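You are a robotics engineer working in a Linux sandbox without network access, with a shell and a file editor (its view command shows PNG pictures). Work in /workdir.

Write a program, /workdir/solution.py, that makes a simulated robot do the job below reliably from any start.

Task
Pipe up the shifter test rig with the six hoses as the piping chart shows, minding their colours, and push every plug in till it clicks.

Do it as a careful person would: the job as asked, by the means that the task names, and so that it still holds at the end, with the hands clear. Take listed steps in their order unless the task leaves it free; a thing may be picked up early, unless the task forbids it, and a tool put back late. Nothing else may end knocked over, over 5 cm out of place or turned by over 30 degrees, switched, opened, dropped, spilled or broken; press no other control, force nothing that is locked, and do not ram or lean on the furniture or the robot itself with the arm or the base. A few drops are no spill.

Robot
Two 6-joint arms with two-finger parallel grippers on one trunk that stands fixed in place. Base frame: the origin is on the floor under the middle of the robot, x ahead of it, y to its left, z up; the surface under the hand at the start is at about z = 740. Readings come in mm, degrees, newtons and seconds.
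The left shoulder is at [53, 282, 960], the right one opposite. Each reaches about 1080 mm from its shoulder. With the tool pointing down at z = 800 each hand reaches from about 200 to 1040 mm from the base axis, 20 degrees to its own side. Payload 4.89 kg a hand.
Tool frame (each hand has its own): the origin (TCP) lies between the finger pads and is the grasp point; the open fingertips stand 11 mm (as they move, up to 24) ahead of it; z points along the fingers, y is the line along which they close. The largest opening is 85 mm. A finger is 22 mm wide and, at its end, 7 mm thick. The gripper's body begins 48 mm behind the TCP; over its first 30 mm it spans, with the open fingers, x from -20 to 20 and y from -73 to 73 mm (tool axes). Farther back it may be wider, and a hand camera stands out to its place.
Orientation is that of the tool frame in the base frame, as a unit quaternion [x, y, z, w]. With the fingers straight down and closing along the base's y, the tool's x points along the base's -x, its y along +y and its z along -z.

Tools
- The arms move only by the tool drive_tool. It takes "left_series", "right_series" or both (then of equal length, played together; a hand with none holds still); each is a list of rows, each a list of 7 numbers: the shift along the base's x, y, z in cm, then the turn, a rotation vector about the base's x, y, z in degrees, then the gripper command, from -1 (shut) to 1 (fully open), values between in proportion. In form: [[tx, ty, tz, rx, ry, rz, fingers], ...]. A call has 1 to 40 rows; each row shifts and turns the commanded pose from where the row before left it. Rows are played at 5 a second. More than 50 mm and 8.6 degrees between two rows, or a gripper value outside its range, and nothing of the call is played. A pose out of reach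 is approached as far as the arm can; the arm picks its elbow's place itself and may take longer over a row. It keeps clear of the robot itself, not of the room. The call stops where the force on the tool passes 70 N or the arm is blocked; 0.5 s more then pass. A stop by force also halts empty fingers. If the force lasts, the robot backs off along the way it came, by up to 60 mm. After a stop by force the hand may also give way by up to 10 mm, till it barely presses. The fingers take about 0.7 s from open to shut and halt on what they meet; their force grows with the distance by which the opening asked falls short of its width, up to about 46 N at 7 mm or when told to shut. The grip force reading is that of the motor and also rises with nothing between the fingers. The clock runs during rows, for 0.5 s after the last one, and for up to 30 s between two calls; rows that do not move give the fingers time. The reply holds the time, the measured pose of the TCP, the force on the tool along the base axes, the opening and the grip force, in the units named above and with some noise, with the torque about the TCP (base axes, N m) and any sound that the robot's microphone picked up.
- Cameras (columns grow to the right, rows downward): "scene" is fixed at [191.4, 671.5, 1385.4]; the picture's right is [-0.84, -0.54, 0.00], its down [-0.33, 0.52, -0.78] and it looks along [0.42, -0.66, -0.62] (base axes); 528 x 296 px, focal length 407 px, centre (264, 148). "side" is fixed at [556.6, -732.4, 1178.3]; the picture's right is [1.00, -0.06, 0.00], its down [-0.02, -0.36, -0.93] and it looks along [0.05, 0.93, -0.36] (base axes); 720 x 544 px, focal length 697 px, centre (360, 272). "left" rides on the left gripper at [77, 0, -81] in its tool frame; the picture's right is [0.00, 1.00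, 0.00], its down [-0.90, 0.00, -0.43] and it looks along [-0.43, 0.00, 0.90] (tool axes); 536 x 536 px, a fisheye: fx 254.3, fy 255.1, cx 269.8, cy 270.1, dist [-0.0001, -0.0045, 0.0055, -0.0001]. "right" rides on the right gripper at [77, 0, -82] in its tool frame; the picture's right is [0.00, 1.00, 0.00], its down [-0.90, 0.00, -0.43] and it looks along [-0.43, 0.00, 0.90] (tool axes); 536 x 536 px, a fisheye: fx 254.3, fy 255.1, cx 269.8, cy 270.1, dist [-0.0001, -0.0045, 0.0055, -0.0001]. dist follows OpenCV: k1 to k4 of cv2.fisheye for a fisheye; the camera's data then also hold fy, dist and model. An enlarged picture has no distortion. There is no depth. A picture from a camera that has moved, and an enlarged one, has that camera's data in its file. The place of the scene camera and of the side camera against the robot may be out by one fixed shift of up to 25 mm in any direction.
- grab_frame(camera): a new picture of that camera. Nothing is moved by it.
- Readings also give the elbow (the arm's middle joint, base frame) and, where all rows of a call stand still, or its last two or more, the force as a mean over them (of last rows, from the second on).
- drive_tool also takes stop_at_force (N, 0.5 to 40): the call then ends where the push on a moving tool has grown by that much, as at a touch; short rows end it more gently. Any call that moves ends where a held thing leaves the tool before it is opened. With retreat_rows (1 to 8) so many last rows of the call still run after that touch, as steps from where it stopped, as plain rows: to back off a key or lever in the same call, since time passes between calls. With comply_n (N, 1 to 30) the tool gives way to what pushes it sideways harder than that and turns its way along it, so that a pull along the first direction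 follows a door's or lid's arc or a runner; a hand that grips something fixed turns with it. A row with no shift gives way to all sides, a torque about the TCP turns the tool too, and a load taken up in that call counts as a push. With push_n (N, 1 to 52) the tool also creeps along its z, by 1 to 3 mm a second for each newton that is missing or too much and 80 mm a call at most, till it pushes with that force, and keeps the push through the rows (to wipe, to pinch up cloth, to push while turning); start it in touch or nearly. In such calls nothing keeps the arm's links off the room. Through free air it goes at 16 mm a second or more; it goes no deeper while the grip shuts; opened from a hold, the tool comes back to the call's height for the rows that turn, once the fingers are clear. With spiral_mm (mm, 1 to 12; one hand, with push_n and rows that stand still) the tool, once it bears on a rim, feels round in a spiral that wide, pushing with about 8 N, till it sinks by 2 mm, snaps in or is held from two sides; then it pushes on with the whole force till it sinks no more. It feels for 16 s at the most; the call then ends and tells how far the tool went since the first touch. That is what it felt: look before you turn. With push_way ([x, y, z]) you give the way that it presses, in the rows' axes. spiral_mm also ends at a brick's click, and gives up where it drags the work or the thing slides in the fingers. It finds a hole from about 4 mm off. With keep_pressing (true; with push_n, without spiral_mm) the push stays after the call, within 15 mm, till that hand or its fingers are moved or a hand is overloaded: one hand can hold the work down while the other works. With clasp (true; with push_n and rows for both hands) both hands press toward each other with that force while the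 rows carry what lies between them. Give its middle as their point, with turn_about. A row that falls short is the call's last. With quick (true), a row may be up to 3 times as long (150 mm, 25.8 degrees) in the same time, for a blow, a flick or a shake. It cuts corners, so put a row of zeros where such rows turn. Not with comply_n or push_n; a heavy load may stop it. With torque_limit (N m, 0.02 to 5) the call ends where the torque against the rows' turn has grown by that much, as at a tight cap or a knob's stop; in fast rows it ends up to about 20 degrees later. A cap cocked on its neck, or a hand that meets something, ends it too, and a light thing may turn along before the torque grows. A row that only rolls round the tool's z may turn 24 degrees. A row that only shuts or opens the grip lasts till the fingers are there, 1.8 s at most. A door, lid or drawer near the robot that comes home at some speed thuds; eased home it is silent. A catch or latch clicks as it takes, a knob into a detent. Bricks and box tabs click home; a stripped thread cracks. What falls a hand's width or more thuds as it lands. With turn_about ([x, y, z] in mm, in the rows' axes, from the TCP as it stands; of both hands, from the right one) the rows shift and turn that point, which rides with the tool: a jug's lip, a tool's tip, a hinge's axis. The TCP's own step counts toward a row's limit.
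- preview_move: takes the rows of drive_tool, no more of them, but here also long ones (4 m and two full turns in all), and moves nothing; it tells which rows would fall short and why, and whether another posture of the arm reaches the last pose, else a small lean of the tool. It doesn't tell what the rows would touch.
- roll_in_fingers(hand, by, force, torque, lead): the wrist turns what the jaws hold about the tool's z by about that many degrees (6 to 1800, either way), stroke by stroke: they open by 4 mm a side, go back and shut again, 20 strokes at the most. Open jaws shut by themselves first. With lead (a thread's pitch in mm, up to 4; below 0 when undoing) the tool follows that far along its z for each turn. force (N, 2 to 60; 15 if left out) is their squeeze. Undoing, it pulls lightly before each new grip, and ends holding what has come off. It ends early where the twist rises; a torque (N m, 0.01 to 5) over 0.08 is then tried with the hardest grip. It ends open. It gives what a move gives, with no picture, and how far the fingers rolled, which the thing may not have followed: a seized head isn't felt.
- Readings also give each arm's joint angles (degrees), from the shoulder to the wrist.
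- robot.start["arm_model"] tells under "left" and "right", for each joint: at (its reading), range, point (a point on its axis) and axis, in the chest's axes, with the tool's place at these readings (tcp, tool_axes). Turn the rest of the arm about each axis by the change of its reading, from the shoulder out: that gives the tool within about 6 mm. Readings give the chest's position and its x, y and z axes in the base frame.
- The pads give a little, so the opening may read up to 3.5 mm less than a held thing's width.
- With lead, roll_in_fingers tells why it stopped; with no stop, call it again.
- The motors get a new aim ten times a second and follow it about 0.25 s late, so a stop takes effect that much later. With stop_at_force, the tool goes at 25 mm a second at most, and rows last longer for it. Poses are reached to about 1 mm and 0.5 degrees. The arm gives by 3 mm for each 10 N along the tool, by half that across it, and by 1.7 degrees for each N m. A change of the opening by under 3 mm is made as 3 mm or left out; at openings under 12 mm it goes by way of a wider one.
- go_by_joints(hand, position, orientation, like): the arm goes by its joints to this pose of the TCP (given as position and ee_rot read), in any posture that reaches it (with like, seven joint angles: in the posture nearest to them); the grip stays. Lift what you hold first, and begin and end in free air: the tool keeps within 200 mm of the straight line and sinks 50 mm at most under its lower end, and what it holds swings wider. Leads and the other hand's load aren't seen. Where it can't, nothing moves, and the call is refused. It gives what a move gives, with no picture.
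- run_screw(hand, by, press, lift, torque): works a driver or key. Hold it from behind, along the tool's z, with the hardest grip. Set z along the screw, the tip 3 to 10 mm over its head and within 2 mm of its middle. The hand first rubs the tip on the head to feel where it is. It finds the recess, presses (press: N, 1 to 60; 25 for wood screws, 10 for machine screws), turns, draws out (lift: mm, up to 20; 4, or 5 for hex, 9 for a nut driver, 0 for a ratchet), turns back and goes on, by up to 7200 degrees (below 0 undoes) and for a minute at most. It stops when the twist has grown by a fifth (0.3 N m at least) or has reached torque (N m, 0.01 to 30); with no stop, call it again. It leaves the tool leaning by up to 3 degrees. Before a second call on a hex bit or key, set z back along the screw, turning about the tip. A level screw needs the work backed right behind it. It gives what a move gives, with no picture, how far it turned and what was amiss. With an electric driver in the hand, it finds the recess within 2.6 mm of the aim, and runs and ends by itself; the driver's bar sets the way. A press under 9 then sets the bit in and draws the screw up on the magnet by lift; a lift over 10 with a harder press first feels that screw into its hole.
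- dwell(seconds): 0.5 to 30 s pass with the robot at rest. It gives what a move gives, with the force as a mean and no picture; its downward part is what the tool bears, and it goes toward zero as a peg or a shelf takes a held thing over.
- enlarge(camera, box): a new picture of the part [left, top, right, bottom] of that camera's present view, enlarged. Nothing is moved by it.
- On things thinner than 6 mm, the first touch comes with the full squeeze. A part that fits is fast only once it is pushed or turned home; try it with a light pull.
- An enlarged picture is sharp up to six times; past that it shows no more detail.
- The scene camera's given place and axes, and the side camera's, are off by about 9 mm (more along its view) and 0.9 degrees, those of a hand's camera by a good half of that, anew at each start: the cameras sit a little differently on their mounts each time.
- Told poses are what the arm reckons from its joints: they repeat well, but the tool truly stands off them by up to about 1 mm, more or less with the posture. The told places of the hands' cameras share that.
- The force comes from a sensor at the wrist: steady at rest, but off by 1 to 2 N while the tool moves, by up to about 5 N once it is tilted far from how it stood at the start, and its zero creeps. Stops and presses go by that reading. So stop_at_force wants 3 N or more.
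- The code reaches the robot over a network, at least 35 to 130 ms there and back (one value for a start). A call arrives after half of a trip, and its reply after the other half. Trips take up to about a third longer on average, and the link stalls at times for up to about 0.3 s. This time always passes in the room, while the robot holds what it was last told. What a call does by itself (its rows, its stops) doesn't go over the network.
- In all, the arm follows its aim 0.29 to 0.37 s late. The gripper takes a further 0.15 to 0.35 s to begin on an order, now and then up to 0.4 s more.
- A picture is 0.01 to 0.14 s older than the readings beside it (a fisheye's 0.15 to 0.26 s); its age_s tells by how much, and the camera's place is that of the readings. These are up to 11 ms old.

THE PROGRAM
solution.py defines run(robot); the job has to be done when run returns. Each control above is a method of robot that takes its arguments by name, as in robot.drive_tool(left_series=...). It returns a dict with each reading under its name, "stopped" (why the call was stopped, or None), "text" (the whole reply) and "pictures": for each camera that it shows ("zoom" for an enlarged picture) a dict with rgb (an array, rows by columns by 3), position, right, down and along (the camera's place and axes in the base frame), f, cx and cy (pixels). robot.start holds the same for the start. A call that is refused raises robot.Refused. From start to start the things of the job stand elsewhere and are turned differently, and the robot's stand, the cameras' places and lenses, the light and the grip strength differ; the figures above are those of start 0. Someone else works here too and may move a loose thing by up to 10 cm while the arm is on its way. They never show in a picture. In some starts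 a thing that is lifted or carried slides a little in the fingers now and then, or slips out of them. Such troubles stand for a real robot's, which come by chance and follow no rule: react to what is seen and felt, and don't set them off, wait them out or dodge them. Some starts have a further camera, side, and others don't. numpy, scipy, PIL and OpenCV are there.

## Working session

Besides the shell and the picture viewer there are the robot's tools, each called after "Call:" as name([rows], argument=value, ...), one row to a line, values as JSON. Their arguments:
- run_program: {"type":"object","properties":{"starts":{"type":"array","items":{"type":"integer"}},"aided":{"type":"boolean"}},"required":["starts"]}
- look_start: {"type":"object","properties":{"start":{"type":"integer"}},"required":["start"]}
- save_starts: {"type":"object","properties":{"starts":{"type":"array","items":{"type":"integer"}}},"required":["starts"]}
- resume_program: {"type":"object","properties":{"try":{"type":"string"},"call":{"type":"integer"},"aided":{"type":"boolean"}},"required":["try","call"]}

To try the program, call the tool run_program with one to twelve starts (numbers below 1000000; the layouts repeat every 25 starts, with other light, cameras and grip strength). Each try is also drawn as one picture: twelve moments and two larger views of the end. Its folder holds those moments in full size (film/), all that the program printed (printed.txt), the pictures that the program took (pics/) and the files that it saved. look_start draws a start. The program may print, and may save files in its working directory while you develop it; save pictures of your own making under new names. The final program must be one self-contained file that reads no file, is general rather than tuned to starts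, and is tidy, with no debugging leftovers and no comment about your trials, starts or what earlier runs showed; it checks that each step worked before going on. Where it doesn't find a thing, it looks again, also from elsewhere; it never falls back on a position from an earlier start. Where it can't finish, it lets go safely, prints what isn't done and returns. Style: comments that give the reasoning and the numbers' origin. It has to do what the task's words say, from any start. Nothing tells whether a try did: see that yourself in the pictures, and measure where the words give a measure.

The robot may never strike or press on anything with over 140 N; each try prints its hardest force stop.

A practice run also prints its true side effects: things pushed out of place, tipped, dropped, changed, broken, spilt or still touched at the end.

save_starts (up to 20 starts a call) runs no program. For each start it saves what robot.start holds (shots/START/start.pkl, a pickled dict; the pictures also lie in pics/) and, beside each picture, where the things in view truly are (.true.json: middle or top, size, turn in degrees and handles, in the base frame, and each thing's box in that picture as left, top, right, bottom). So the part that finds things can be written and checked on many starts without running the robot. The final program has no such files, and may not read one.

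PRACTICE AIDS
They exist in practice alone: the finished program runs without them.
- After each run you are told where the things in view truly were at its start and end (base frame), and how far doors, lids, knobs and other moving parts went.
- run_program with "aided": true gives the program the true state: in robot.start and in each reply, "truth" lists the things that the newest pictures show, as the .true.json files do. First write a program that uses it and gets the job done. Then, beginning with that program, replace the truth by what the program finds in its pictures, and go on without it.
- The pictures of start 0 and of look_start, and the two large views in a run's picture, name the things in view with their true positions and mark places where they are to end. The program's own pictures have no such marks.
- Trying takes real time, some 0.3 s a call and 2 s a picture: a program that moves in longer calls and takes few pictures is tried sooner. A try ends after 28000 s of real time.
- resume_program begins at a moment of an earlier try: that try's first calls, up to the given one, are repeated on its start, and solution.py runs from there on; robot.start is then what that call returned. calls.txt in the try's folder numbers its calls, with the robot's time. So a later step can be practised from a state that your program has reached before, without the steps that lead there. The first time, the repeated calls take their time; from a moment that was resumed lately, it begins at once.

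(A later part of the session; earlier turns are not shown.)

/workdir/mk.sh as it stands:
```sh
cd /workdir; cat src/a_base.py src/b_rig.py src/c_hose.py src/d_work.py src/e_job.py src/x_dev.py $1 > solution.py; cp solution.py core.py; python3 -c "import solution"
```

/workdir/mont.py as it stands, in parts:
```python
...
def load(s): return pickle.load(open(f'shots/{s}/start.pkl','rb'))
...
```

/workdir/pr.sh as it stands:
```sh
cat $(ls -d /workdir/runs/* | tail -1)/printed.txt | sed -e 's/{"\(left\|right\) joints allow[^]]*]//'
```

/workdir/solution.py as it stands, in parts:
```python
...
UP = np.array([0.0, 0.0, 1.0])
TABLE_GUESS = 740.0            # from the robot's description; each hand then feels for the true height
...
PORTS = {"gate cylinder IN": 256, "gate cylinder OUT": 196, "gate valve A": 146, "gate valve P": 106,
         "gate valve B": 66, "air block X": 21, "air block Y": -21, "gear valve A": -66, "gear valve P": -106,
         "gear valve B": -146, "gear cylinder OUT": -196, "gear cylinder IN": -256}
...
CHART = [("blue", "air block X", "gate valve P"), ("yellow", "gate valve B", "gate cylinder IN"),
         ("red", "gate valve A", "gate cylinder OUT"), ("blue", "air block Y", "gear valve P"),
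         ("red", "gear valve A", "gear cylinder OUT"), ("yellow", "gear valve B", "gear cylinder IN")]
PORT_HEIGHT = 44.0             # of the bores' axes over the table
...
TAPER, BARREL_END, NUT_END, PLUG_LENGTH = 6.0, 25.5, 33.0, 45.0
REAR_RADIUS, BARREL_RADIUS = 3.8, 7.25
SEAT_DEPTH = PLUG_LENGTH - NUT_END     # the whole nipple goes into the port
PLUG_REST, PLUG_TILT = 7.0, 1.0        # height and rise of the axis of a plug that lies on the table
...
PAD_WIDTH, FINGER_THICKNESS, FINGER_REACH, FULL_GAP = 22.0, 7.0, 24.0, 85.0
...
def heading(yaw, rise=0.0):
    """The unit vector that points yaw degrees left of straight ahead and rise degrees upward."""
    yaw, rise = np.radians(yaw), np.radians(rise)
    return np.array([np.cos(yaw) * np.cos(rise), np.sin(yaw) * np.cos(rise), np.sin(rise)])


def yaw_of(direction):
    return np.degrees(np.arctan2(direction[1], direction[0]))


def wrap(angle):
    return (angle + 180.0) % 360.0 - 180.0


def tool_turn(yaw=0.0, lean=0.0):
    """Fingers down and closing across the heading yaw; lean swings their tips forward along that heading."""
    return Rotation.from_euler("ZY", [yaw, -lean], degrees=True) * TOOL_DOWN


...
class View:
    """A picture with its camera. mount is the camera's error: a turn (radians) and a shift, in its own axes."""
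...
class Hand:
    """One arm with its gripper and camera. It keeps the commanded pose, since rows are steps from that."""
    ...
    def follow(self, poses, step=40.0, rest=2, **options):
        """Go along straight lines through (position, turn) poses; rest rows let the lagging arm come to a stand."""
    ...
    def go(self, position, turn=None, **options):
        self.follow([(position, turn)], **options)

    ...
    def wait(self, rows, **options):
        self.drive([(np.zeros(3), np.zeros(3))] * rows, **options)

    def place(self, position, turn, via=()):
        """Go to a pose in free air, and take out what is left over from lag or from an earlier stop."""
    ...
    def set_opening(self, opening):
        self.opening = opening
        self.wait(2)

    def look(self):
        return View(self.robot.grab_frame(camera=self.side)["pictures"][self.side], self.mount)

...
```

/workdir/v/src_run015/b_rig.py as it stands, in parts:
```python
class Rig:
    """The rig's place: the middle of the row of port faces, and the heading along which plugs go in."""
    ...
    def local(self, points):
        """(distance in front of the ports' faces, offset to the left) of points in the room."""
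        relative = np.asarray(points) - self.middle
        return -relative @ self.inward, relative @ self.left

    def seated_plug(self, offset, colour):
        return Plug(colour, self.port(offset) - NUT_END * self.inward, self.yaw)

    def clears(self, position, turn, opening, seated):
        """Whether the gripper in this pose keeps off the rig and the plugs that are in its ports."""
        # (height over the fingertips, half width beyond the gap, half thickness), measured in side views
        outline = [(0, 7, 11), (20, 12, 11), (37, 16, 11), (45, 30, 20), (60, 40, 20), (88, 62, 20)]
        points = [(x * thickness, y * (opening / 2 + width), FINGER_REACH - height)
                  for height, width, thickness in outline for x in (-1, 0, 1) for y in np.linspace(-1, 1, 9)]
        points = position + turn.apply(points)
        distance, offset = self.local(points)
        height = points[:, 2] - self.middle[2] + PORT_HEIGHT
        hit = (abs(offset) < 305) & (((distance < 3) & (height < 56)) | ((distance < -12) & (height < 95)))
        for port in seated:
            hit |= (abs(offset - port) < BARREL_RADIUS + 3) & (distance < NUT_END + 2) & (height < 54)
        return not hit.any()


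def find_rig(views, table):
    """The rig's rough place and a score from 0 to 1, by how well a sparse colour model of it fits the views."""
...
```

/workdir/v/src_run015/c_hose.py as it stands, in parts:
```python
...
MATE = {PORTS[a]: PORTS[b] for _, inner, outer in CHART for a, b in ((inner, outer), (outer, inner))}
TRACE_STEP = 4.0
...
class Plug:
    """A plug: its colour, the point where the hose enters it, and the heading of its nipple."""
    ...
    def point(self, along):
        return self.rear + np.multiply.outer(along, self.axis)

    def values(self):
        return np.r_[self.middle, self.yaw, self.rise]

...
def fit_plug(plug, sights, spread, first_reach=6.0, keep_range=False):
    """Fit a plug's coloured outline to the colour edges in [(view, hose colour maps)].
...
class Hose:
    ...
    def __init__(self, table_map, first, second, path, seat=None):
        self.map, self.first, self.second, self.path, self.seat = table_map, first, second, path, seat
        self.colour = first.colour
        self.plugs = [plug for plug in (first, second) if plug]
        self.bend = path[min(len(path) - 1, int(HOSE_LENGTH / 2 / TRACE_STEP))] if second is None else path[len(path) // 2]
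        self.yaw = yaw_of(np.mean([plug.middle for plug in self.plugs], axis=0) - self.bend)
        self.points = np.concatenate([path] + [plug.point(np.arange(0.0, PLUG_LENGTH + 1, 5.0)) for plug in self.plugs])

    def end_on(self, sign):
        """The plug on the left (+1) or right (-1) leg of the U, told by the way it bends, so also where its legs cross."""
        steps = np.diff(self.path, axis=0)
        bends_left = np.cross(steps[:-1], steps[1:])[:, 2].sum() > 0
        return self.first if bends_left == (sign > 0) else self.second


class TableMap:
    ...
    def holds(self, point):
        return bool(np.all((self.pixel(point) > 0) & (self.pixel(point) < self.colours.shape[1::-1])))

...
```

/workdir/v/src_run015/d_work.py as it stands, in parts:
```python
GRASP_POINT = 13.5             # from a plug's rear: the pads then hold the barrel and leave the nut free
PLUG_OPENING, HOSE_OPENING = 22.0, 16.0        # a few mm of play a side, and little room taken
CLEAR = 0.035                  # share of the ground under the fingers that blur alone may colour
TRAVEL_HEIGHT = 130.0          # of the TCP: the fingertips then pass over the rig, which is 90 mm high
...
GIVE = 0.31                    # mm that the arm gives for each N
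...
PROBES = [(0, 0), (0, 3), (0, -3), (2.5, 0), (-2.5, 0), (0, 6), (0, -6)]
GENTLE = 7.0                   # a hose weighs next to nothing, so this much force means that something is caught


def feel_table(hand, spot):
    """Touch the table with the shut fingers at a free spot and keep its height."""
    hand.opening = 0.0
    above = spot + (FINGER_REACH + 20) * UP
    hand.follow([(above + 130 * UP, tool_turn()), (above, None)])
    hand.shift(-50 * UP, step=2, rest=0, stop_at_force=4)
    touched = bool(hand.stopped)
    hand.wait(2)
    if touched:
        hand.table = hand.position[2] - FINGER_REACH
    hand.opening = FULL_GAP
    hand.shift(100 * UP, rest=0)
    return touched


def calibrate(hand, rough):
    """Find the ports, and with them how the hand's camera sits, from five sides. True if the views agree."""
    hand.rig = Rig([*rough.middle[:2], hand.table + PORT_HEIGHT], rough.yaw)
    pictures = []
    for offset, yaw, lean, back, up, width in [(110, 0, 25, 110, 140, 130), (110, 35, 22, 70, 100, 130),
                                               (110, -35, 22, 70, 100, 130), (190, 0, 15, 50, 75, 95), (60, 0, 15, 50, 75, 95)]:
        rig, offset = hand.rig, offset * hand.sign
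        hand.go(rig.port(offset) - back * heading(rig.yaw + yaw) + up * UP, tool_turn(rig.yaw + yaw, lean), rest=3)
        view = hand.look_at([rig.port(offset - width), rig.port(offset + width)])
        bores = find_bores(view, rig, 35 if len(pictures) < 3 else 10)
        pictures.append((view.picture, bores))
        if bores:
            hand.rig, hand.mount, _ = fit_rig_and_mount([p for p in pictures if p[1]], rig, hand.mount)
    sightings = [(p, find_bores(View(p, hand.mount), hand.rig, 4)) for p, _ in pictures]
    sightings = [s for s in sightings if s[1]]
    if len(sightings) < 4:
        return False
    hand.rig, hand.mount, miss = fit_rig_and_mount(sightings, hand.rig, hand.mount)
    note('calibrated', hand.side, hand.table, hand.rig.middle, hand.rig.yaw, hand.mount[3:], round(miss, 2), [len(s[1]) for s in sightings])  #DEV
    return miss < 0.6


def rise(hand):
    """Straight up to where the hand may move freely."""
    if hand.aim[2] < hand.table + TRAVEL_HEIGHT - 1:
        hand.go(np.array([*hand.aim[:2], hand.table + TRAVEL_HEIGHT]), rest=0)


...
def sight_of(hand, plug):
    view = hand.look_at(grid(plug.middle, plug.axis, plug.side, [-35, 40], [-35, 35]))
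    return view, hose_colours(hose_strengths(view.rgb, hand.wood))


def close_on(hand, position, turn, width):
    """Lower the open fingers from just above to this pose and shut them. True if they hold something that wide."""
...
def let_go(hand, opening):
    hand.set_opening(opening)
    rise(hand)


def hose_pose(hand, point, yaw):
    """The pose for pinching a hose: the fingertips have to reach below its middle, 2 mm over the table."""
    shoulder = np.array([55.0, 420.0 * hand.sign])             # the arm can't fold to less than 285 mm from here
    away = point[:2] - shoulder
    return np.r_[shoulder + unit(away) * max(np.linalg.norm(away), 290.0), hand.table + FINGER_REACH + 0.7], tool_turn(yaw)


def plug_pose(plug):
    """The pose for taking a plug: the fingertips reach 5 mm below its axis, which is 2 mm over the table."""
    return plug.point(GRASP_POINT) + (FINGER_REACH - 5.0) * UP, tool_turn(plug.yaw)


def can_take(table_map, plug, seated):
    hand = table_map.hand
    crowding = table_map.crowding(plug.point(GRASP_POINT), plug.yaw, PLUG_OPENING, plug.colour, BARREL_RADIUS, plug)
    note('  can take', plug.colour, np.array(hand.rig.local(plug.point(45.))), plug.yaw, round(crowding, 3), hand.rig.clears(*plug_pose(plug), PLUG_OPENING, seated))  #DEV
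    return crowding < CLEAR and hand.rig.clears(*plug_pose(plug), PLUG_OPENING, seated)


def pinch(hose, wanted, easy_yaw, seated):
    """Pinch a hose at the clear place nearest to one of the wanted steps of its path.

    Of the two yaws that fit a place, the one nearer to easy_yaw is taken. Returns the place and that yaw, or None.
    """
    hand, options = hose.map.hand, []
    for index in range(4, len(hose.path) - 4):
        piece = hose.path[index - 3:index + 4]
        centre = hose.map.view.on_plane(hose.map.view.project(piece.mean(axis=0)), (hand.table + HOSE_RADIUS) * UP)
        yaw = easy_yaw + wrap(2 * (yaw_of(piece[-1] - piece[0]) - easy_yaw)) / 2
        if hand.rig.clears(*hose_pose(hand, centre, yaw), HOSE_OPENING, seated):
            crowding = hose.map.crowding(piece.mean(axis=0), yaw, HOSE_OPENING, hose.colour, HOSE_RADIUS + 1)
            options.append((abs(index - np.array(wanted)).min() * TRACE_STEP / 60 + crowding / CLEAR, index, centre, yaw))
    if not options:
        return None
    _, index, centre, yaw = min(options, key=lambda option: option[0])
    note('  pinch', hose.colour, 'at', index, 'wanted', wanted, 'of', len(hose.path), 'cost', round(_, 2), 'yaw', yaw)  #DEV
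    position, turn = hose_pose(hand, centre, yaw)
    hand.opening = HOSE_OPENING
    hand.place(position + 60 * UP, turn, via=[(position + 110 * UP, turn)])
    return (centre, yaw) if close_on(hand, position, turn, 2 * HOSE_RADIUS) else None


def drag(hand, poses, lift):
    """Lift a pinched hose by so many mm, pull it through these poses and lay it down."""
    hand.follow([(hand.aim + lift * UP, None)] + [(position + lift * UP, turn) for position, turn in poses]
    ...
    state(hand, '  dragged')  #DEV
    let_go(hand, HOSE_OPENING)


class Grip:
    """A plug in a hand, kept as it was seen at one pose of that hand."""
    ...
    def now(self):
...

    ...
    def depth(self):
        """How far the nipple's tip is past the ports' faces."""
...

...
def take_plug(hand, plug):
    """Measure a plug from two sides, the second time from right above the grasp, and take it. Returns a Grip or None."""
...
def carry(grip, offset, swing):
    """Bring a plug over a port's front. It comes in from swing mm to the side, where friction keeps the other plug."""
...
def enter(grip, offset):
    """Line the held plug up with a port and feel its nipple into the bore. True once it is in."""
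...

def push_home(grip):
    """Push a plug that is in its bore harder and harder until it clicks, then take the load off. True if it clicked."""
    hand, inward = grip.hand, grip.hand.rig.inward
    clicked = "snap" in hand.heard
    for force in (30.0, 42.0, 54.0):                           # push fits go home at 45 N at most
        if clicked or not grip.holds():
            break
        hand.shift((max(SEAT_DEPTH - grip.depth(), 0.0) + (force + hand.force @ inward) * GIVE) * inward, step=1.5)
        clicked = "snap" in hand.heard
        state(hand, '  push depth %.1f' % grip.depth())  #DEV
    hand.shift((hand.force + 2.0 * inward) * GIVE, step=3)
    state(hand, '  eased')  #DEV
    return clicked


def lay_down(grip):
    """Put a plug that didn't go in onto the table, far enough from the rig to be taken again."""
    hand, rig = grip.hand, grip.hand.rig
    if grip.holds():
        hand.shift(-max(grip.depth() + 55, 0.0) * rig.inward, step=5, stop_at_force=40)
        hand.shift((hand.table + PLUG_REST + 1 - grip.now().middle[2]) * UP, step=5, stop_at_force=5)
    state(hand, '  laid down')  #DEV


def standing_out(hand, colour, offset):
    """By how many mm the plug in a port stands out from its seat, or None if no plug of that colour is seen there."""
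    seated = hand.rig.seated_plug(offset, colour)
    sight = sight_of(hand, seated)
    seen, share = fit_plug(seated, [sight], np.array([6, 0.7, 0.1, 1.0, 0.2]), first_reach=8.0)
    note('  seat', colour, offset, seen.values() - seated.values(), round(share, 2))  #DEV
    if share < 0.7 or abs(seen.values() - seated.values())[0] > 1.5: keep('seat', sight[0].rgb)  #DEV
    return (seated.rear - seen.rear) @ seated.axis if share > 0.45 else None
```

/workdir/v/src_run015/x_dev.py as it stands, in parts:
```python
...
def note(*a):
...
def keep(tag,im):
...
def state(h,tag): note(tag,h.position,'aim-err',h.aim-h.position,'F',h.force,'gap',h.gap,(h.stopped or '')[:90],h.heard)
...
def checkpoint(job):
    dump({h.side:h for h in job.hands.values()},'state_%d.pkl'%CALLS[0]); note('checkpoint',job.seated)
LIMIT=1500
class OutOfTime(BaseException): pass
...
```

```bash
cd /workdir; python3 - <<'E'
import re
def sub(path, old, new):
    s=open(path).read(); assert s.count(old)==1,(path,old,s.count(old)); open(path,'w').write(s.replace(old,new))
B='src/b_rig.py'; D='src/d_work.py'; C='src/c_hose.py'
sub(B,'''        points = position + turn.apply(points)
''','''        points += [(x, y, FINGER_REACH - 82) for x in (55, 100) for y in (-28, 0, 28)]        # the camera's underside
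        points = position + turn.apply(points)
''')
sub(D,'''def feel_table(hand, spot):
    """Touch the table with the shut fingers at a free spot and keep its height."""
    hand.opening = 0.0
    above = spot + (FINGER_REACH + 20) * UP
    hand.follow([(above + 130 * UP, tool_turn()), (above, None)])
    hand.shift(-50 * UP, step=2, rest=0, stop_at_force=4)
    touched = bool(hand.stopped)
    hand.wait(2)
    if touched:
        hand.table = hand.position[2] - FINGER_REACH
    hand.opening = FULL_GAP
    hand.shift(100 * UP, rest=0)
    return touched
''','''def feel_table(hand, spots):
    """Touch down with the shut fingers at one spot after another until two agree on the table's height.

    A single touch might have landed on a hose.
    """
    hand.opening, heights = 0.0, []
    hand.go(spots[0] + 175 * UP, tool_turn(), rest=0)
    for spot in spots:
        hand.go(spot + (FINGER_REACH + 20) * UP)
        hand.shift(-50 * UP, step=2, rest=0, stop_at_force=4)
        if hand.stopped:
            hand.wait(2)
            heights = sorted(heights + [hand.position[2] - FINGER_REACH])
        hand.shift(25 * UP, rest=0)
        if len(heights) > 1 and heights[1] - heights[0] < 1.0:
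            hand.table = heights[0]
            note('table', heights)  #DEV
            return True
    return False
''')
sub(D,'''    hand.rig = Rig([*rough.middle[:2], hand.table + PORT_HEIGHT], rough.yaw)
    pictures = []
''','''    hand.rig = Rig([*rough.middle[:2], hand.table + PORT_HEIGHT], rough.yaw)
    hand.opening, hand.mount, pictures = FULL_GAP, np.zeros(6), []
    rise(hand)
''')
sub(D,'''    return crowding < CLEAR and hand.rig.clears(*plug_pose(plug), PLUG_OPENING, seated)


def pinch(hose, wanted, easy_yaw, seated):
    """Pinch a hose at the clear place nearest to one of the wanted steps of its path.

    Of the two yaws that fit a place, the one nearer to easy_yaw is taken. Returns the place and that yaw, or None.
    """
''','''    return crowding < CLEAR and abs(plug.yaw) < MOST_YAW and hand.rig.clears(*plug_pose(plug), PLUG_OPENING, seated)


def pinch(hose, wanted, swing, seated):
    """Pinch a hose at the clear place nearest to one of the wanted steps of its path.

    Of the two yaws that fit a place, the one that leaves the wrist room to turn by swing is taken. Returns the
    place and that yaw, or None.
    """
''')
sub(D,'''        yaw = easy_yaw + wrap(2 * (yaw_of(piece[-1] - piece[0]) - easy_yaw)) / 2
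''','''        yaw = (wrap(2 * yaw_of(piece[-1] - piece[0]) + swing) - swing) / 2
''')
sub(D,'''GENTLE = 7.0 ''','''MOST_YAW, MOST_SWING = 140.0, 100.0            # the wrist turns by 175 degrees either way, and the shoulder takes up to 35
GENTLE = 7.0 ''')
s=open(D).read()
i=s.index('def push_home(grip):')
s=s[:i]+'''def push_home(grip):
    """Push a plug that is in its bore harder and harder until it clicks, then take the load off."""
    hand, inward = grip.hand, grip.hand.rig.inward
    for force in (30.0, 42.0, 54.0):                           # push fits go home at 45 N at most
        if "snap" in hand.heard or not grip.holds():
            break
        hand.shift((max(SEAT_DEPTH - grip.depth(), 0.0) + (force + hand.force @ inward) * GIVE) * inward, step=1.5)
        state(hand, '  push depth %.1f' % grip.depth())  #DEV
    hand.shift((hand.force + 2.0 * inward) * GIVE, step=3)
    state(hand, '  eased')  #DEV


def lay_down(grip):
    """Put a plug that didn't go in onto the table, far enough from the rig to be taken again."""
    hand, rig = grip.hand, grip.hand.rig
    if grip.holds():
        hand.shift(-max(grip.depth() + 55, 0.0) * rig.inward, step=5, stop_at_force=20)
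        hand.shift((hand.table + PLUG_REST + 1 - grip.now().middle[2]) * UP, step=5, stop_at_force=5)
    state(hand, '  laid down')  #DEV


def see_in_port(hand, colour, offset):
    """The plug of this colour that is in a port, or None if none is seen there from any of three places."""
    rig = hand.rig
    seated = rig.seated_plug(offset, colour)
    rise(hand)
    for back, side in ((20, 0), (-20, 25), (45, -25)):
        hand.opening = PLUG_OPENING + 3
        hand.go(rig.spot(back, offset + side, TRAVEL_HEIGHT), tool_turn(rig.yaw), rest=3)
        sight = sight_of(hand, seated)
        plug, share = fit_plug(seated, [sight], np.array([6, 0.7, 0.1, 1.0, 0.2]), first_reach=8.0)
        note('  seat', colour, offset, plug.values() - seated.values(), round(share, 2))  #DEV
        if share < 0.7 or abs(plug.values() - seated.values())[0] > 1.8: keep('seat', sight[0].rgb)  #DEV
        if share > 0.5:
            return plug
    return None


def push_again(hand, plug):
    """Take hold of a plug that stands out of its port and push it home."""
    position, turn = plug_pose(plug)
    hand.place(position + 45 * UP, turn)
    if close_on(hand, position, turn, 2 * BARREL_RADIUS):
        push_home(Grip(hand, plug))
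        let_go(hand, PLUG_OPENING + 3)
'''
open(D,'w').write(s)
sub(C,'''        self.points = np.concatenate([path] + [plug.point(np.arange(0.0, PLUG_LENGTH + 1, 5.0)) for plug in self.plugs])
''','''        points = np.concatenate([path] + [plug.point(np.arange(0.0, PLUG_LENGTH + 1, 5.0)) for plug in self.plugs])
        distances, offsets = table_map.hand.rig.local(points)
        self.nearest, self.farthest, self.offset = distances.min(), distances.max(), offsets.mean()
''')
E
cat > src/e_job.py <<'E'

# Loose hoses wait in lanes 130 mm apart, in the order in which they lie, from FRONT to LANE_END before the ports.
# A hose in its ports hangs out by 180 mm; a U with its plugs is 195 mm long and, once pulled, up to 95 mm wide.
LANES = {("yellow", 1): 325, ("red", 1): 195, ("blue", 1): 65, ("red", -1): -65, ("blue", -1): -195, ("yellow", -1): -325}
FRONT, LANE_END = 205.0, 440.0
HOME = 1.5                     # a plug that has clicked is seen within this of its seat; one that hasn't, 4 mm out


def side_of(offset):
    return 1 if offset > 0 else -1


class Job:
    """The left hand serves the left half of the rig (side +1), the right hand the right half (side -1)."""

    def __init__(self, robot):
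        self.robot = robot
        self.hands = {1: Hand(robot, "left"), -1: Hand(robot, "right")}
        self.seated = {}           # the colour of the plug in each port that has one, by the port's offset
        self.home = set()          # the ports whose plug was last seen fully in
        self.active = None         # the side of the hand that is at work
        self.sides = {}            # the newest map of each side, as long as nothing has been moved there
        self.looks = 0

    def park(self, hand):
        rise(hand)
        hand.go(np.array([480.0, hand.sign * 400.0, hand.table + 280.0]), tool_turn(), rest=0)

    def use(self, sign):
        """The hand of that side, with the other one out of its way."""
        if self.active != sign:
            self.park(self.hands[-sign])
            self.active = sign
        return self.hands[sign]

    def prepare(self):
        """Find the rig roughly in wide pictures, then let each hand measure the table and the ports. True if that worked."""
        views = [View(self.robot.start["pictures"][hand.side]) for hand in self.hands.values()]
        waiting = list(self.hands)
        for attempt in range(4):
            rough, score = find_rig(views, TABLE_GUESS)
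            note('rough', rough.middle, rough.yaw, round(score, 2))  #DEV
            while waiting and score > 0.55:                    # the rig scores 0.7 or more, other things under 0.5
                sign = waiting[0]
                spots = [rough.spot(430 - 25 * k, sign * (140 + 55 * ((k + attempt) % 4))) for k in range(4)]
                if not (feel_table(self.use(sign), spots) and calibrate(self.hands[sign], rough)):
                    break
                waiting.pop(0)
            if not waiting:
                return True
            views = []
            for sign in self.hands:
                hand = self.use(sign)
                hand.opening = FULL_GAP
                rise(hand)
                hand.go(np.array([560.0 + 40 * attempt, sign * (90.0 + 50 * attempt), TABLE_GUESS + 270]), tool_turn(0, 15), rest=4)
                views.append(hand.look())
        return False

    def survey(self, sign, distance, offset, height=260.0):
        """A map from over this place, or rather from near it: each look is from elsewhere, in case one misses something."""
        self.looks += 1
        shift = 18.0 * heading(137.5 * self.looks)
        return survey(self.use(sign), distance + shift[0] / 2, offset + shift[1], height, self.seated)

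    def survey_side(self, sign):
        self.sides[sign] = self.survey(sign, 205, sign * 180, 350)
        return self.sides[sign]

    def loose_hoses(self):
        """The loose hoses on both sides, each with the side whose ports it is meant for, as [(hose, side)]."""
        maps = [self.sides.get(sign) or self.survey_side(sign) for sign in (self.active, -self.active)]
        seen = [hose for table_map in maps for hose in table_map.hoses if hose.seat is None]
        hoses, result = [], []
        for hose in sorted(seen, key=lambda h: (h.second is None, -h.map.hand.sign * h.offset)):     # the maps overlap
            known = [plug for other in hoses for plug in other.plugs if plug.colour == hose.colour]
            if all(np.linalg.norm(a.middle - b.middle) > 12 for a in known for b in hose.plugs):
                hoses.append(hose)
        for hose in hoses:
            sides = [sign for sign in self.hands if all(c != hose.colour or side_of(p) != sign for p, c in self.seated.items())]
            twins = [h.offset for h in hoses if h.colour == hose.colour and h.second and hose.second]
            parting = np.mean(twins if len(twins) == 2 else [LANES[hose.colour, sign] for sign in self.hands])
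            if sides:
                result.append((hose, sides[0] if len(sides) == 1 else side_of(hose.offset - parting)))
        return result

    def in_front(self, hose):
        """Whether a loose hose lies where connected ones will hang. Among those, a lone plug may be a mistake."""
        return hose.seat is None and hose.nearest < FRONT and (hose.second is not None or not self.seated)

    def tow(self, hose, sign):
        """Pull a loose hose back into its lane on that side, so that the plugs trail and point at the rig.

        It is pinched where a leg meets the bend: on the bend the pads would spread the legs, on a leg the drag would
        close them.
        """
        note('tow', hose.colour, sign)  #DEV
        lane = LANES[hose.colour, sign]
        distance, offset = hose.map.hand.rig.local(hose.bend)
        self.sides = {side: table_map for side, table_map in self.sides.items() if side != sign and sign * hose.offset > 150}
        table_map = self.survey(sign, distance - 65, offset)
        hand, rig = table_map.hand, table_map.hand.rig
        again = [h for h in table_map.hoses if h.colour == hose.colour and h.seat is None]
        hose = min(again, key=lambda h: np.linalg.norm(h.bend - hose.bend) + 50 * (h.second is None), default=None)
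        if hose is None:
            return
        swing = np.clip(wrap(rig.yaw - hose.yaw), -MOST_SWING, MOST_SWING)
        middle = np.linalg.norm(hose.path - hose.bend, axis=1).argmin()
        held = pinch(hose, [middle - 9, middle + 9], swing, self.seated)
        if held:
            centre, yaw = held
            reach = Rotation.from_euler("z", swing, degrees=True).apply(centre - hose.bend)
            bend_goals = [rig.spot(d, lane) for d in (np.clip(distance + 20, FRONT + 25, LANE_END - 80), LANE_END)]
            drag(hand, [hose_pose(hand, goal + reach, yaw + swing) for goal in bend_goals], 22)

    def clear_front(self, most_tows):
        """Lay the loose hoses into their lanes, so that none gets buried. The rearmost goes first: its way is free."""
        for _ in range(most_tows):
            strays = [(hose, sign) for hose, sign in self.loose_hoses() if self.in_front(hose)]
            if not strays:
                return
            self.tow(*max(strays, key=lambda stray: stray[0].farthest))

    def free_plug(self, hose, plug, sign):
        """Move a plug that the fingers can't get at by its hose, to a clear place on that side of the other plug."""
        note('free', hose.colour)  #DEV
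        hand, mate = hose.map.hand, hose.second if plug is hose.first else hose.first
        options = []
        for lag in (0, 15, 30, 45):            # friction holds the springy U within these bounds
            for side in range(45, 160, 14):
                rear = mate.rear - lag * heading(mate.yaw) + sign * side * mate.side
                goal = Plug(plug.colour, [*rear[:2], hose.map.level], mate.yaw + sign * (side - 52) / 3)
                way = np.linalg.norm(goal.middle - plug.middle)
                if way > 20 and hand.rig.clears(*plug_pose(goal), PLUG_OPENING + 12, self.seated):
                    crowding = hose.map.crowding(goal.point(GRASP_POINT), goal.yaw, PLUG_OPENING + 16, plug.colour, np.inf, plug)
                    options.append((crowding / CLEAR + abs(side - 70) / 50 + way / 200, goal))
        if not options:
            return
        goal = min(options, key=lambda option: option[0])[1]
        swing = np.clip(wrap(goal.yaw - plug.yaw), -MOST_SWING, MOST_SWING)
        held = pinch(hose, [6 if plug is hose.first else len(hose.path) - 7], swing, self.seated)
        if held:
            centre, yaw = held
            reach = Rotation.from_euler("z", swing, degrees=True).apply(centre - plug.rear)
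            drag(hand, [hose_pose(hand, goal.rear + reach, yaw + swing)], 55)

    def draw_out(self, hose):
        """Where a hose from a port can't be followed to its other plug, pull its last sure piece out into the open."""
        note('draw out', hose.colour)  #DEV
        hand, rig = hose.map.hand, hose.map.hand.rig
        held = len(hose.path) > 20 and pinch(hose, [min(len(hose.path) - 5, 48)], 0.0, self.seated)
        if held:
            centre, yaw = held
            length = np.linalg.norm(hose.path - centre, axis=1).argmin() * TRACE_STEP
            way = heading(rig.yaw + 180 - side_of(hose.seat) * (15 + self.looks * 17 % 30))
            drag(hand, [hose_pose(hand, hose.first.rear + 0.85 * length * way, yaw)], 55)

    def check(self, colour, port):
        """See whether a port has its plug, push one that stands out again, and note the outcome."""
        hand = self.use(side_of(port))
        self.home.discard(port)
        for pushes_left in (2, 1, 0):
            plug = see_in_port(hand, colour, port)
            if plug is None:
                self.seated.pop(port, None)
                return
            self.seated[port] = colour
            if hand.rig.local(plug.point(NUT_END))[0] < HOME:
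                self.home.add(port)
                return
            if pushes_left:
                push_again(hand, plug)

    def plug_in(self, plug, port, swing):
        hand = self.use(side_of(port))
        self.sides.clear()
        grip = take_plug(hand, plug)
        if grip is None:
            return
        entered = carry(grip, port, swing) and enter(grip, port)
        if entered:
            push_home(grip)
        else:
            lay_down(grip)
        let_go(hand, PLUG_OPENING + 3)
        if entered:
            self.check(plug.colour, port)

    def first_end(self, colour, port, attempt):
        """One step toward getting a loose hose of this colour into a port."""
        sign = side_of(port)
        table_map = self.survey_side(sign)
        whole = [h for h in table_map.hoses if h.colour == colour and h.seat is None and h.second]
        hose = max(whole, key=lambda h: sign * h.offset, default=None)
        if attempt < 2 and any(self.in_front(h) for h in table_map.hoses):
            self.clear_front(3)
        elif hose is None or self.in_front(hose) and attempt % 2:
            self.sides.pop(-sign, None)
            hose = max((h for h, _ in self.loose_hoses() if h.colour == colour), key=lambda h: sign * h.offset, default=None)
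            if hose is not None:
                self.tow(hose, sign)
        elif can_take(table_map, hose.end_on(-sign), self.seated):
            # The other plug should come to lie on the outer side, unless a connected hose hangs there.
            crowded = any(sign * other > sign * MATE[port] and sign * (other - port) < 160 or
                          0 < sign * (other - port) < 50 for other in self.seated)
            self.plug_in(hose.end_on(-sign), port, sign * (-25 if crowded else 70))
        else:
            self.free_plug(hose, hose.end_on(-sign), -sign)

    def second_end(self, port):
        """One step toward getting the free plug of the hose that hangs in this port's mate into this port."""
        sign, seat = side_of(port), MATE[port]
        for distance, height in ((120, 270), (170, 350)):
            table_map = self.survey(sign, distance, seat + 90 * side_of(port - seat), height)
            hose = next((h for h in table_map.hoses if h.seat == seat), None)
            if hose is not None and hose.second is not None:
                if can_take(table_map, hose.second, self.seated):
                    self.plug_in(hose.second, port, 0)
                else:
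                    self.free_plug(hose, hose.second, side_of(port - seat))
                return
        self.check(self.seated[seat], seat)
        if hose is not None and seat in self.seated:
            self.draw_out(hose)

    def connect(self, colour, inner, outer):
        """Every step begins with a new look, so whatever slipped or was moved is simply found where it now is."""
        for attempt in range(9):
            empty = [port for port in (inner, outer) if port not in self.seated]
            note('connect', colour, inner, outer, 'empty', empty)  #DEV
            if len(empty) == 2:
                self.first_end(colour, inner, attempt)
            elif empty:
                self.second_end(empty[0])
            else:
                return

    def pipe_up(self):
        self.clear_front(12)
        colours = {PORTS[name]: colour for colour, *names in CHART for name in names}
        for _ in range(3):
            for colour, inner, outer in CHART:
                checkpoint(self)  #DEV
                self.connect(colour, PORTS[inner], PORTS[outer])
            for port in sorted(colours):       # later work may have tugged at a plug
                self.check(colours[port], port)
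            if len(self.home) == len(PORTS):
                return

    def leave(self):
        """Open the fingers where they are and take both hands clear."""
        for hand in self.hands.values():
            if hand.opening < HOSE_OPENING:
                hand.set_opening(PLUG_OPENING)
            self.park(hand)


def run(robot):
    job = Job(robot)
    try:
        if job.prepare():
            job.pipe_up()
        else:
            print("The rig's ports were not found.")
    except robot.Refused as refusal:
        print("Stopped, since the robot refused a call:", refusal)
    job.leave()
    missing = [name for name, port in PORTS.items() if port not in job.home]
    print("Not done: no plug is home in " + ", ".join(missing) + "." if missing else "All twelve plugs are home.")
E
sed -i 's/^LIMIT=1500/LIMIT=1900/' src/x_dev.py; sh mk.sh; python3 - <<'E'
import sys; sys.path.insert(0,'/workdir')
import pickle,numpy as np
from solution import *
out=[]
for s in range(25):
    d=pickle.load(open(f'/workdir/shots/{s}/start.pkl','rb'))
    r,sc=find_rig([View(d['pictures'][k]) for k in ('left','right')],740.)
    out.append((s,np.round(r.middle[:2]).tolist(),r.yaw,round(float(sc),2)))
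for o in out: print(o)
E
```

```text
(0, [734.0, 45.0], np.float64(-0.5), 0.69)
(1, [786.0, 30.0], np.float64(-0.5), 0.68)
(2, [788.0, 48.0], np.float64(0.5), 0.7)
(3, [736.0, -12.0], np.float64(-0.5), 0.72)
(4, [736.0, 3.0], np.float64(0.0), 0.67)
(5, [834.0, -60.0], np.float64(0.5), 0.67)
(6, [724.0, 3.0], np.float64(-1.5), 0.66)
(7, [740.0, 48.0], np.float64(0.0), 0.69)
(8, [736.0, -3.0], np.float64(0.5), 0.68)
(9, [738.0, 0.0], np.float64(0.0), 0.6)
(10, [736.0, -9.0], np.float64(1.0), 0.65)
(11, [734.0, 93.0], np.float64(0.5), 0.66)
(12, [830.0, -3.0], np.float64(0.0), 0.66)
(13, [728.0, -6.0], np.float64(0.5), 0.65)
(14, [734.0, 9.0], np.float64(0.5), 0.68)
(15, [732.0, -3.0], np.float64(-0.5), 0.7)
(16, [740.0, -3.0], np.float64(1.0), 0.7)
(17, [830.0, -48.0], np.float64(-0.5), 0.68)
(18, [786.0, -102.0], np.float64(-0.5), 0.74)
(19, [728.0, 57.0], np.float64(0.5), 0.59)
(20, [782.0, -96.0], np.float64(0.0), 0.73)
(21, [788.0, -54.0], np.float64(0.5), 0.67)
(22, [778.0, -9.0], np.float64(0.5), 0.63)
(23, [784.0, 48.0], np.float64(0.5), 0.68)
(24, [782.0, -57.0], np.float64(0.5), 0.65)
```

```bash
cd /workdir; python3 - <<'E'
def sub(path, old, new):
    s=open(path).read(); assert s.count(old)==1,(path,old,s.count(old)); open(path,'w').write(s.replace(old,new))
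E_='src/e_job.py'
sub(E_,"while waiting and score > 0.55:                    # the rig scores 0.7 or more, other things under 0.5","while waiting and score > 0.45:                    # bare wood scores a third, the rig 0.6 or more")
sub(E_,'''            # The other plug should come to lie on the outer side, unless a connected hose hangs there.
            crowded = any(sign * other > sign * MATE[port] and sign * (other - port) < 160 or
                          0 < sign * (other - port) < 50 for other in self.seated)
            self.plug_in(hose.end_on(-sign), port, sign * (-25 if crowded else 70))
''','''            self.plug_in(hose.end_on(-sign), port, sign * 70)
''')
E
sh mk.sh; cat > lg.sh <<'E'
# condensed log: lg.sh runs/NNN_startS
python3 - "$@" <<'P'
import sys,re,glob
for run in sorted(glob.glob('runs/'+sys.argv[1]+'*')):
    print('==',run); out=[]
    for l in open(run+'/log.txt'):
        t=l[:4].strip(); b=re.sub(r' +',' ',l[4:].strip()); b=b.replace('[ ','[').replace(' ]',']')
        if b.startswith('connect'):
            m=re.match(r'connect (\w+) (\S+) (\S+) empty \[(.*)\]',b)
            if m.group(4): out.append('\n%s %s%s/%d:'%(t,m.group(1)[0],m.group(2),len(m.group(4).split(','))))
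        elif b.startswith('tow'): out.append('\n%s T%s%s'%(t,b.split()[1][0],b.split()[2]))
        elif b.startswith('pinch'): m=re.search(r'cost (\S+)',b); out.append('p'+m.group(1))
        elif b.startswith('can take'):
            m=re.match(r'can take \w+ \[(\S+) (\S+)\] (\S+) (\S+) (\S+)',b); out.append('(%d,%d,%d)'%tuple(float(m.group(i)) for i in (1,2,3))+('' if float(m.group(4))<0.01 and m.group(5)=='True' else '!c%s,%s'%(m.group(4),m.group(5))))
        elif b.startswith('plug '):
            m=re.search(r'rise (\S+) share (\S+)',b)
            if abs(float(m.group(1)))>4 or float(m.group(2))<0.8: out.append('r%s,s%s'%m.groups())
        elif b.startswith('in hand'):
            m=re.search(r'tip \[(.*)\] (\S+)',b); v=[float(x) for x in m.group(1).split()]
            if max(map(abs,v))>2 or float(m.group(2))<0.6: out.append('INHAND%s,%s'%(v,m.group(2)))
        elif b.startswith('probe'):
            m=re.match(r'probe (\S+) (\S+) depth (\S+)',b); out.append('e%s'%m.group(3))
        elif b.startswith('push'):
            m=re.search(r'F \[(\S+)',b); out.append('P%d%s'%(-float(m.group(1)),'*' if 'snap' in b else ''))
        elif b.startswith('seat'):
            m=re.match(r'seat \w+ (\S+) \[(\S+) .*\] (\S+)',b); out.append('S%s%s'%(m.group(2),'' if float(m.group(3))>0.75 else '?%s@%s'%(m.group(3),m.group(1))))
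        elif b.startswith(('lowered','dragged','carried','laid')):
            m=re.search(r'gap (\S+)(.*)',b); g=float(m.group(1)); r=m.group(2).strip()
            if r or b.startswith('laid') or (b.startswith('dragged') and g<3) or (b.startswith('carried') and abs(g-14.5)>2): out.append(b.split()[0].upper()+'(%s %s)'%(g,r[:25]+r[90:]))
        elif b.startswith('shut'):
            g=float(re.search(r'gap (\S+)',b).group(1))
            if abs(g-4.5)>1.6 and abs(g-14.5)>1.6: out.append('SHUT%s'%g)
        elif b.startswith('pic'):
            if 'unseen' in b or 'seat' in b: out.append(b.replace(' ',''))
        elif b.startswith(('free','draw')): out.append(b.split()[0].upper())
        elif b.startswith('calibrated'): out.append('cal%s'%b[b.rindex('] ')+2:].replace(' ',''))
        elif b.startswith(('table',)): pass
        elif b.startswith('rough'): out.append('rough'+b.split()[-1])
        elif b.startswith(('hoses','eased','checkpoint')): pass
        else: out.append(b)
    s=' '.join(out)
    print(s.replace('\n','| ') if len(sys.argv)<3 else s); print(t,open(run+'/printed.txt').read()[-300:].strip())
P
E
```

```text
(no output)
```

Call:
run_program(starts=[5,7,8,9,10,18])

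```text
start 5: the program ran to its end; ended at 1003 s after 475 calls; force stops 0; side effects: none; picture: runs/016_start5/film.png
truly, at the start (base frame, mm): blue hose middle [679.0, -32.0, 743.0]; blue hose plug middle [748.0, 42.0, 747.0], turned -58.0 degrees; blue hose plug middle [775.0, -3.0, 747.0], turned -58.0 degrees; blue hose middle [698.0, -244.0, 743.0]; blue hose plug middle [778.0, -182.0, 747.0], turned -67.0 degrees; blue hose plug middle [798.0, -230.0, 747.0], turned -67.0 degrees; red hose middle [715.0, 176.0, 743.0]; red hose plug middle [815.0, 158.0, 747.0], turned -115.0 degrees; red hose plug middle [792.0, 111.0, 747.0], turned -115.0 degrees; red hose middle [633.0, -82.0, 745.0]; red hose plug middle [709.0, -10.0, 748.0], turned -62.0 degrees; red hose plug middle [738.0, -87.0, 747.0], turned -78.0 degrees; yellow hose middle [542.0, 167.0, 743.0]; yellow hose plug middle [636.0, 203.0, 748.0], turned -84.0 degrees; yellow hose plug middle [641.0, 151.0, 747.0], turned -84.0 degrees; yellow hose middle [723.0, -327.0, 743.0]
truly, at the end (base frame, mm): blue hose middle [731.0, 13.0, 767.0]; blue hose plug middle [825.0, 53.0, 785.0], turned -90.0 degrees; blue hose plug middle [825.0, -32.0, 785.0], turned -90.0 degrees; blue hose middle [731.0, -116.0, 766.0]; blue hose plug middle [825.0, -74.0, 785.0], turned -90.0 degrees; blue hose plug middle [825.0, -159.0, 785.0], turned -90.0 degrees; red hose middle [729.0, 119.0, 772.0]; red hose plug middle [825.0, 143.0, 785.0], turned -91.0 degrees; red hose plug middle [825.0, 93.0, 785.0], turned -90.0 degrees; red hose middle [793.0, -177.0, 835.0]; red hose plug middle [825.0, -119.0, 785.0], turned -90.0 degrees; red hose plug middle [825.0, -248.0, 785.0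], turned -94.0 degrees; yellow hose middle [741.0, 106.0, 772.0]; yellow hose plug middle [825.0, 203.0, 785.0], turned -90.0 degrees; yellow hose plug middle [825.0, 13.0, 785.0], turned -91.0 degrees; yellow hose middle [732.0, -254.0, 769.0]
All twelve plugs are home.

start 7: the program ran to its end; ended at 1234 s after 605 calls; force stops 0; side effects: none; picture: runs/016_start7/film.png
truly, at the start (base frame, mm): blue hose middle [633.0, 36.0, 743.0]; blue hose plug middle [703.0, 109.0, 747.0], turned -59.0 degrees; blue hose plug middle [729.0, 65.0, 747.0], turned -58.0 degrees; blue hose middle [529.0, -132.0, 745.0]; blue hose plug middle [618.0, -86.0, 747.0], turned -77.0 degrees; blue hose plug middle [627.0, -127.0, 748.0], turned -70.0 degrees; red hose middle [613.0, 196.0, 743.0]; red hose plug middle [705.0, 238.0, 747.0], turned -81.0 degrees; red hose plug middle [714.0, 186.0, 747.0], turned -81.0 degrees; red hose middle [555.0, -43.0, 745.0]; red hose plug middle [633.0, 21.0, 748.0], turned -65.0 degrees; red hose plug middle [655.0, -28.0, 747.0], turned -67.0 degrees; yellow hose middle [620.0, 353.0, 743.0]; yellow hose plug middle [715.0, 388.0, 747.0], turned -85.0 degrees; yellow hose plug middle [719.0, 336.0, 747.0], turned -85.0 degrees; yellow hose middle [589.0, -198.0, 746.0]
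truly, at the end (base frame, mm): blue hose middle [632.0, 106.0, 765.0]; blue hose plug middle [725.0, 153.0, 785.0], turned -90.0 degrees; blue hose plug middle [725.0, 68.0, 785.0], turned -90.0 degrees; blue hose middle [631.0, -18.0, 766.0]; blue hose plug middle [725.0, 26.0, 785.0], turned -90.0 degrees; blue hose plug middle [725.0, -59.0, 784.0], turned -90.0 degrees; red hose middle [630.0, 216.0, 769.0]; red hose plug middle [725.0, 243.0, 785.0], turned -89.0 degrees; red hose plug middle [725.0, 193.0, 785.0], turned -90.0 degrees; red hose middle [633.0, -83.0, 769.0]; red hose plug middle [725.0, -19.0, 785.0], turned -89.0 degrees; red hose plug middle [725.0, -149.0, 785.0], turned -90.0 degrees; yellow hose middle [642.0, 205.0, 770.0]; yellow hose plug middle [725.0, 303.0, 785.0], turned -90.0 degrees; yellow hose plug middle [725.0, 113.0, 785.0], turned -91.0 degrees; yellow hose middle [632.0, -152.0, 770.0]
All twelve plugs are home.

start 8: the program ran to its end; ended at 1189 s after 618 calls; force stops 1, the hardest at 80 N; side effects: none; picture: runs/016_start8/film.png
truly, at the start (base frame, mm): blue hose middle [550.0, 101.0, 743.0]; blue hose plug middle [644.0, 65.0, 747.0], turned -126.0 degrees; blue hose plug middle [614.0, 23.0, 747.0], turned -126.0 degrees; blue hose middle [621.0, -158.0, 743.0]; blue hose plug middle [717.0, -129.0, 747.0], turned -89.0 degrees; blue hose plug middle [718.0, -181.0, 747.0], turned -89.0 degrees; red hose middle [616.0, 99.0, 751.0]; red hose plug middle [677.0, 178.0, 747.0], turned -53.0 degrees; red hose plug middle [708.0, 136.0, 747.0], turned -53.0 degrees; red hose middle [514.0, -9.0, 743.0]; red hose plug middle [612.0, -33.0, 747.0], turned -119.0 degrees; red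 hose plug middle [586.0, -79.0, 747.0], turned -119.0 degrees; yellow hose middle [616.0, 245.0, 743.0]; yellow hose plug middle [705.0, 292.0, 747.0], turned -77.0 degrees; yellow hose plug middle [717.0, 241.0, 747.0], turned -77.0 degrees; yellow hose middle [565.0, -290.0, 743.0]
truly, at the end (base frame, mm): blue hose middle [631.0, 61.0, 766.0]; blue hose plug middle [725.0, 103.0, 784.0], turned -90.0 degrees; blue hose plug middle [725.0, 18.0, 785.0], turned -90.0 degrees; blue hose middle [630.0, -65.0, 770.0]; blue hose plug middle [725.0, -24.0, 785.0], turned -90.0 degrees; blue hose plug middle [725.0, -109.0, 785.0], turned -90.0 degrees; red hose middle [629.0, 166.0, 778.0]; red hose plug middle [725.0, 193.0, 785.0], turned -89.0 degrees; red hose plug middle [725.0, 143.0, 785.0], turned -89.0 degrees; red hose middle [634.0, -133.0, 766.0]; red hose plug middle [725.0, -69.0, 785.0], turned -90.0 degrees; red hose plug middle [725.0, -199.0, 785.0], turned -90.0 degrees; yellow hose middle [641.0, 156.0, 771.0]; yellow hose plug middle [725.0, 253.0, 785.0], turned -90.0 degrees; yellow hose plug middle [725.0, 63.0, 785.0], turned -91.0 degrees; yellow hose middle [632.0, -203.0, 768.0]
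All twelve plugs are home.

start 9: the program ran to its end; ended at 1194 s after 613 calls; force stops 0; side effects: none; picture: runs/016_start9/film.png
truly, at the start (base frame, mm): blue hose middle [627.0, 38.0, 743.0]; blue hose plug middle [716.0, 86.0, 747.0], turned -76.0 degrees; blue hose plug middle [727.0, 35.0, 747.0], turned -76.0 degrees; blue hose middle [521.0, -81.0, 743.0]; blue hose plug middle [621.0, -65.0, 747.0], turned -96.0 degrees; blue hose plug middle [616.0, -116.0, 747.0], turned -96.0 degrees; red hose middle [621.0, 270.0, 743.0]; red hose plug middle [720.0, 251.0, 747.0], turned -116.0 degrees; red hose plug middle [698.0, 204.0, 747.0], turned -116.0 degrees; red hose middle [609.0, -37.0, 747.0]; red hose plug middle [710.0, -44.0, 747.0], turned -114.0 degrees; red hose plug middle [689.0, -91.0, 747.0], turned -114.0 degrees; yellow hose middle [495.0, 282.0, 744.0]; yellow hose plug middle [596.0, 283.0, 748.0], turned -104.0 degrees; yellow hose plug middle [583.0, 233.0, 747.0], turned -104.0 degrees; yellow hose middle [524.0, -341.0, 743.0]
truly, at the end (base frame, mm): blue hose middle [631.0, 59.0, 768.0]; blue hose plug middle [725.0, 103.0, 785.0], turned -90.0 degrees; blue hose plug middle [725.0, 18.0, 785.0], turned -90.0 degrees; blue hose middle [630.0, -61.0, 773.0]; blue hose plug middle [725.0, -24.0, 785.0], turned -90.0 degrees; blue hose plug middle [725.0, -109.0, 785.0], turned -90.0 degrees; red hose middle [629.0, 166.0, 769.0]; red hose plug middle [725.0, 193.0, 785.0], turned -91.0 degrees; red hose plug middle [725.0, 143.0, 785.0], turned -90.0 degrees; red hose middle [634.0, -139.0, 769.0]; red hose plug middle [725.0, -69.0, 785.0], turned -89.0 degrees; red hose plug middle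 [725.0, -199.0, 785.0], turned -91.0 degrees; yellow hose middle [642.0, 156.0, 771.0]; yellow hose plug middle [725.0, 253.0, 785.0], turned -90.0 degrees; yellow hose plug middle [725.0, 63.0, 785.0], turned -91.0 degrees; yellow hose middle [632.0, -203.0, 769.0]
All twelve plugs are home.

start 10: the program ran to its end; ended at 1139 s after 603 calls; force stops 0; side effects: none; picture: runs/016_start10/film.png
truly, at the start (base frame, mm): blue hose middle [518.0, 59.0, 743.0]; blue hose plug middle [618.0, 66.0, 747.0], turned -101.0 degrees; blue hose plug middle [609.0, 15.0, 747.0], turned -101.0 degrees; blue hose middle [534.0, -87.0, 745.0]; blue hose plug middle [630.0, -61.0, 748.0], turned -90.0 degrees; blue hose plug middle [633.0, -112.0, 747.0], turned -90.0 degrees; red hose middle [618.0, 103.0, 749.0]; red hose plug middle [692.0, 168.0, 748.0], turned -62.0 degrees; red hose plug middle [717.0, 122.0, 747.0], turned -62.0 degrees; red hose middle [612.0, -62.0, 743.0]; red hose plug middle [705.0, -23.0, 747.0], turned -82.0 degrees; red hose plug middle [713.0, -74.0, 747.0], turned -82.0 degrees; yellow hose middle [565.0, 211.0, 743.0]; yellow hose plug middle [642.0, 276.0, 747.0], turned -65.0 degrees; yellow hose plug middle [664.0, 229.0, 747.0], turned -65.0 degrees; yellow hose middle [454.0, -199.0, 743.0]
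truly, at the end (base frame, mm): blue hose middle [631.0, 62.0, 766.0]; blue hose plug middle [725.0, 103.0, 785.0], turned -91.0 degrees; blue hose plug middle [725.0, 18.0, 785.0], turned -90.0 degrees; blue hose middle [630.0, -66.0, 770.0]; blue hose plug middle [725.0, -24.0, 785.0], turned -90.0 degrees; blue hose plug middle [725.0, -109.0, 785.0], turned -90.0 degrees; red hose middle [630.0, 165.0, 775.0]; red hose plug middle [725.0, 193.0, 785.0], turned -91.0 degrees; red hose plug middle [725.0, 143.0, 785.0], turned -90.0 degrees; red hose middle [634.0, -133.0, 767.0]; red hose plug middle [725.0, -69.0, 785.0], turned -89.0 degrees; red hose plug middle [725.0, -199.0, 785.0], turned -90.0 degrees; yellow hose middle [641.0, 156.0, 772.0]; yellow hose plug middle [725.0, 253.0, 785.0], turned -90.0 degrees; yellow hose plug middle [725.0, 63.0, 785.0], turned -90.0 degrees; yellow hose middle [632.0, -204.0, 769.0]
All twelve plugs are home.

start 18: the program ran to its end; ended at 1018 s after 476 calls; force stops 0; side effects: none; picture: runs/016_start18/film.png
truly, at the start (base frame, mm): blue hose middle [640.0, 30.0, 743.0]; blue hose plug middle [739.0, 54.0, 747.0], turned -92.0 degrees; blue hose plug middle [737.0, 2.0, 747.0], turned -92.0 degrees; blue hose middle [656.0, -290.0, 743.0]; blue hose plug middle [743.0, -248.0, 747.0], turned -71.0 degrees; blue hose plug middle [760.0, -298.0, 747.0], turned -71.0 degrees; red hose middle [668.0, 142.0, 747.0]; red hose plug middle [767.0, 151.0, 747.0], turned -100.0 degrees; red hose plug middle [758.0, 100.0, 747.0], turned -100.0 degrees; red hose middle [619.0, -146.0, 743.0]; red hose plug middle [719.0, -134.0, 747.0], turned -98.0 degrees; red hose plug middle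 [711.0, -186.0, 747.0], turned -98.0 degrees; yellow hose middle [583.0, 107.0, 743.0]; yellow hose plug middle [663.0, 168.0, 748.0], turned -67.0 degrees; yellow hose plug middle [683.0, 121.0, 747.0], turned -67.0 degrees; yellow hose middle [566.0, -343.0, 743.0]
truly, at the end (base frame, mm): blue hose middle [681.0, -44.0, 766.0]; blue hose plug middle [775.0, 3.0, 785.0], turned -90.0 degrees; blue hose plug middle [775.0, -82.0, 785.0], turned -90.0 degrees; blue hose middle [683.0, -153.0, 767.0]; blue hose plug middle [775.0, -124.0, 785.0], turned -90.0 degrees; blue hose plug middle [775.0, -209.0, 785.0], turned -90.0 degrees; red hose middle [680.0, 67.0, 776.0]; red hose plug middle [775.0, 93.0, 785.0], turned -90.0 degrees; red hose plug middle [775.0, 43.0, 785.0], turned -90.0 degrees; red hose middle [683.0, -233.0, 771.0]; red hose plug middle [775.0, -169.0, 785.0], turned -89.0 degrees; red hose plug middle [775.0, -299.0, 785.0], turned -90.0 degrees; yellow hose middle [691.0, 57.0, 773.0]; yellow hose plug middle [775.0, 153.0, 785.0], turned -90.0 degrees; yellow hose plug middle [775.0, -37.0, 785.0], turned -91.0 degrees; yellow hose middle [681.0, -304.0, 772.0]
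All twelve plugs are home.
```

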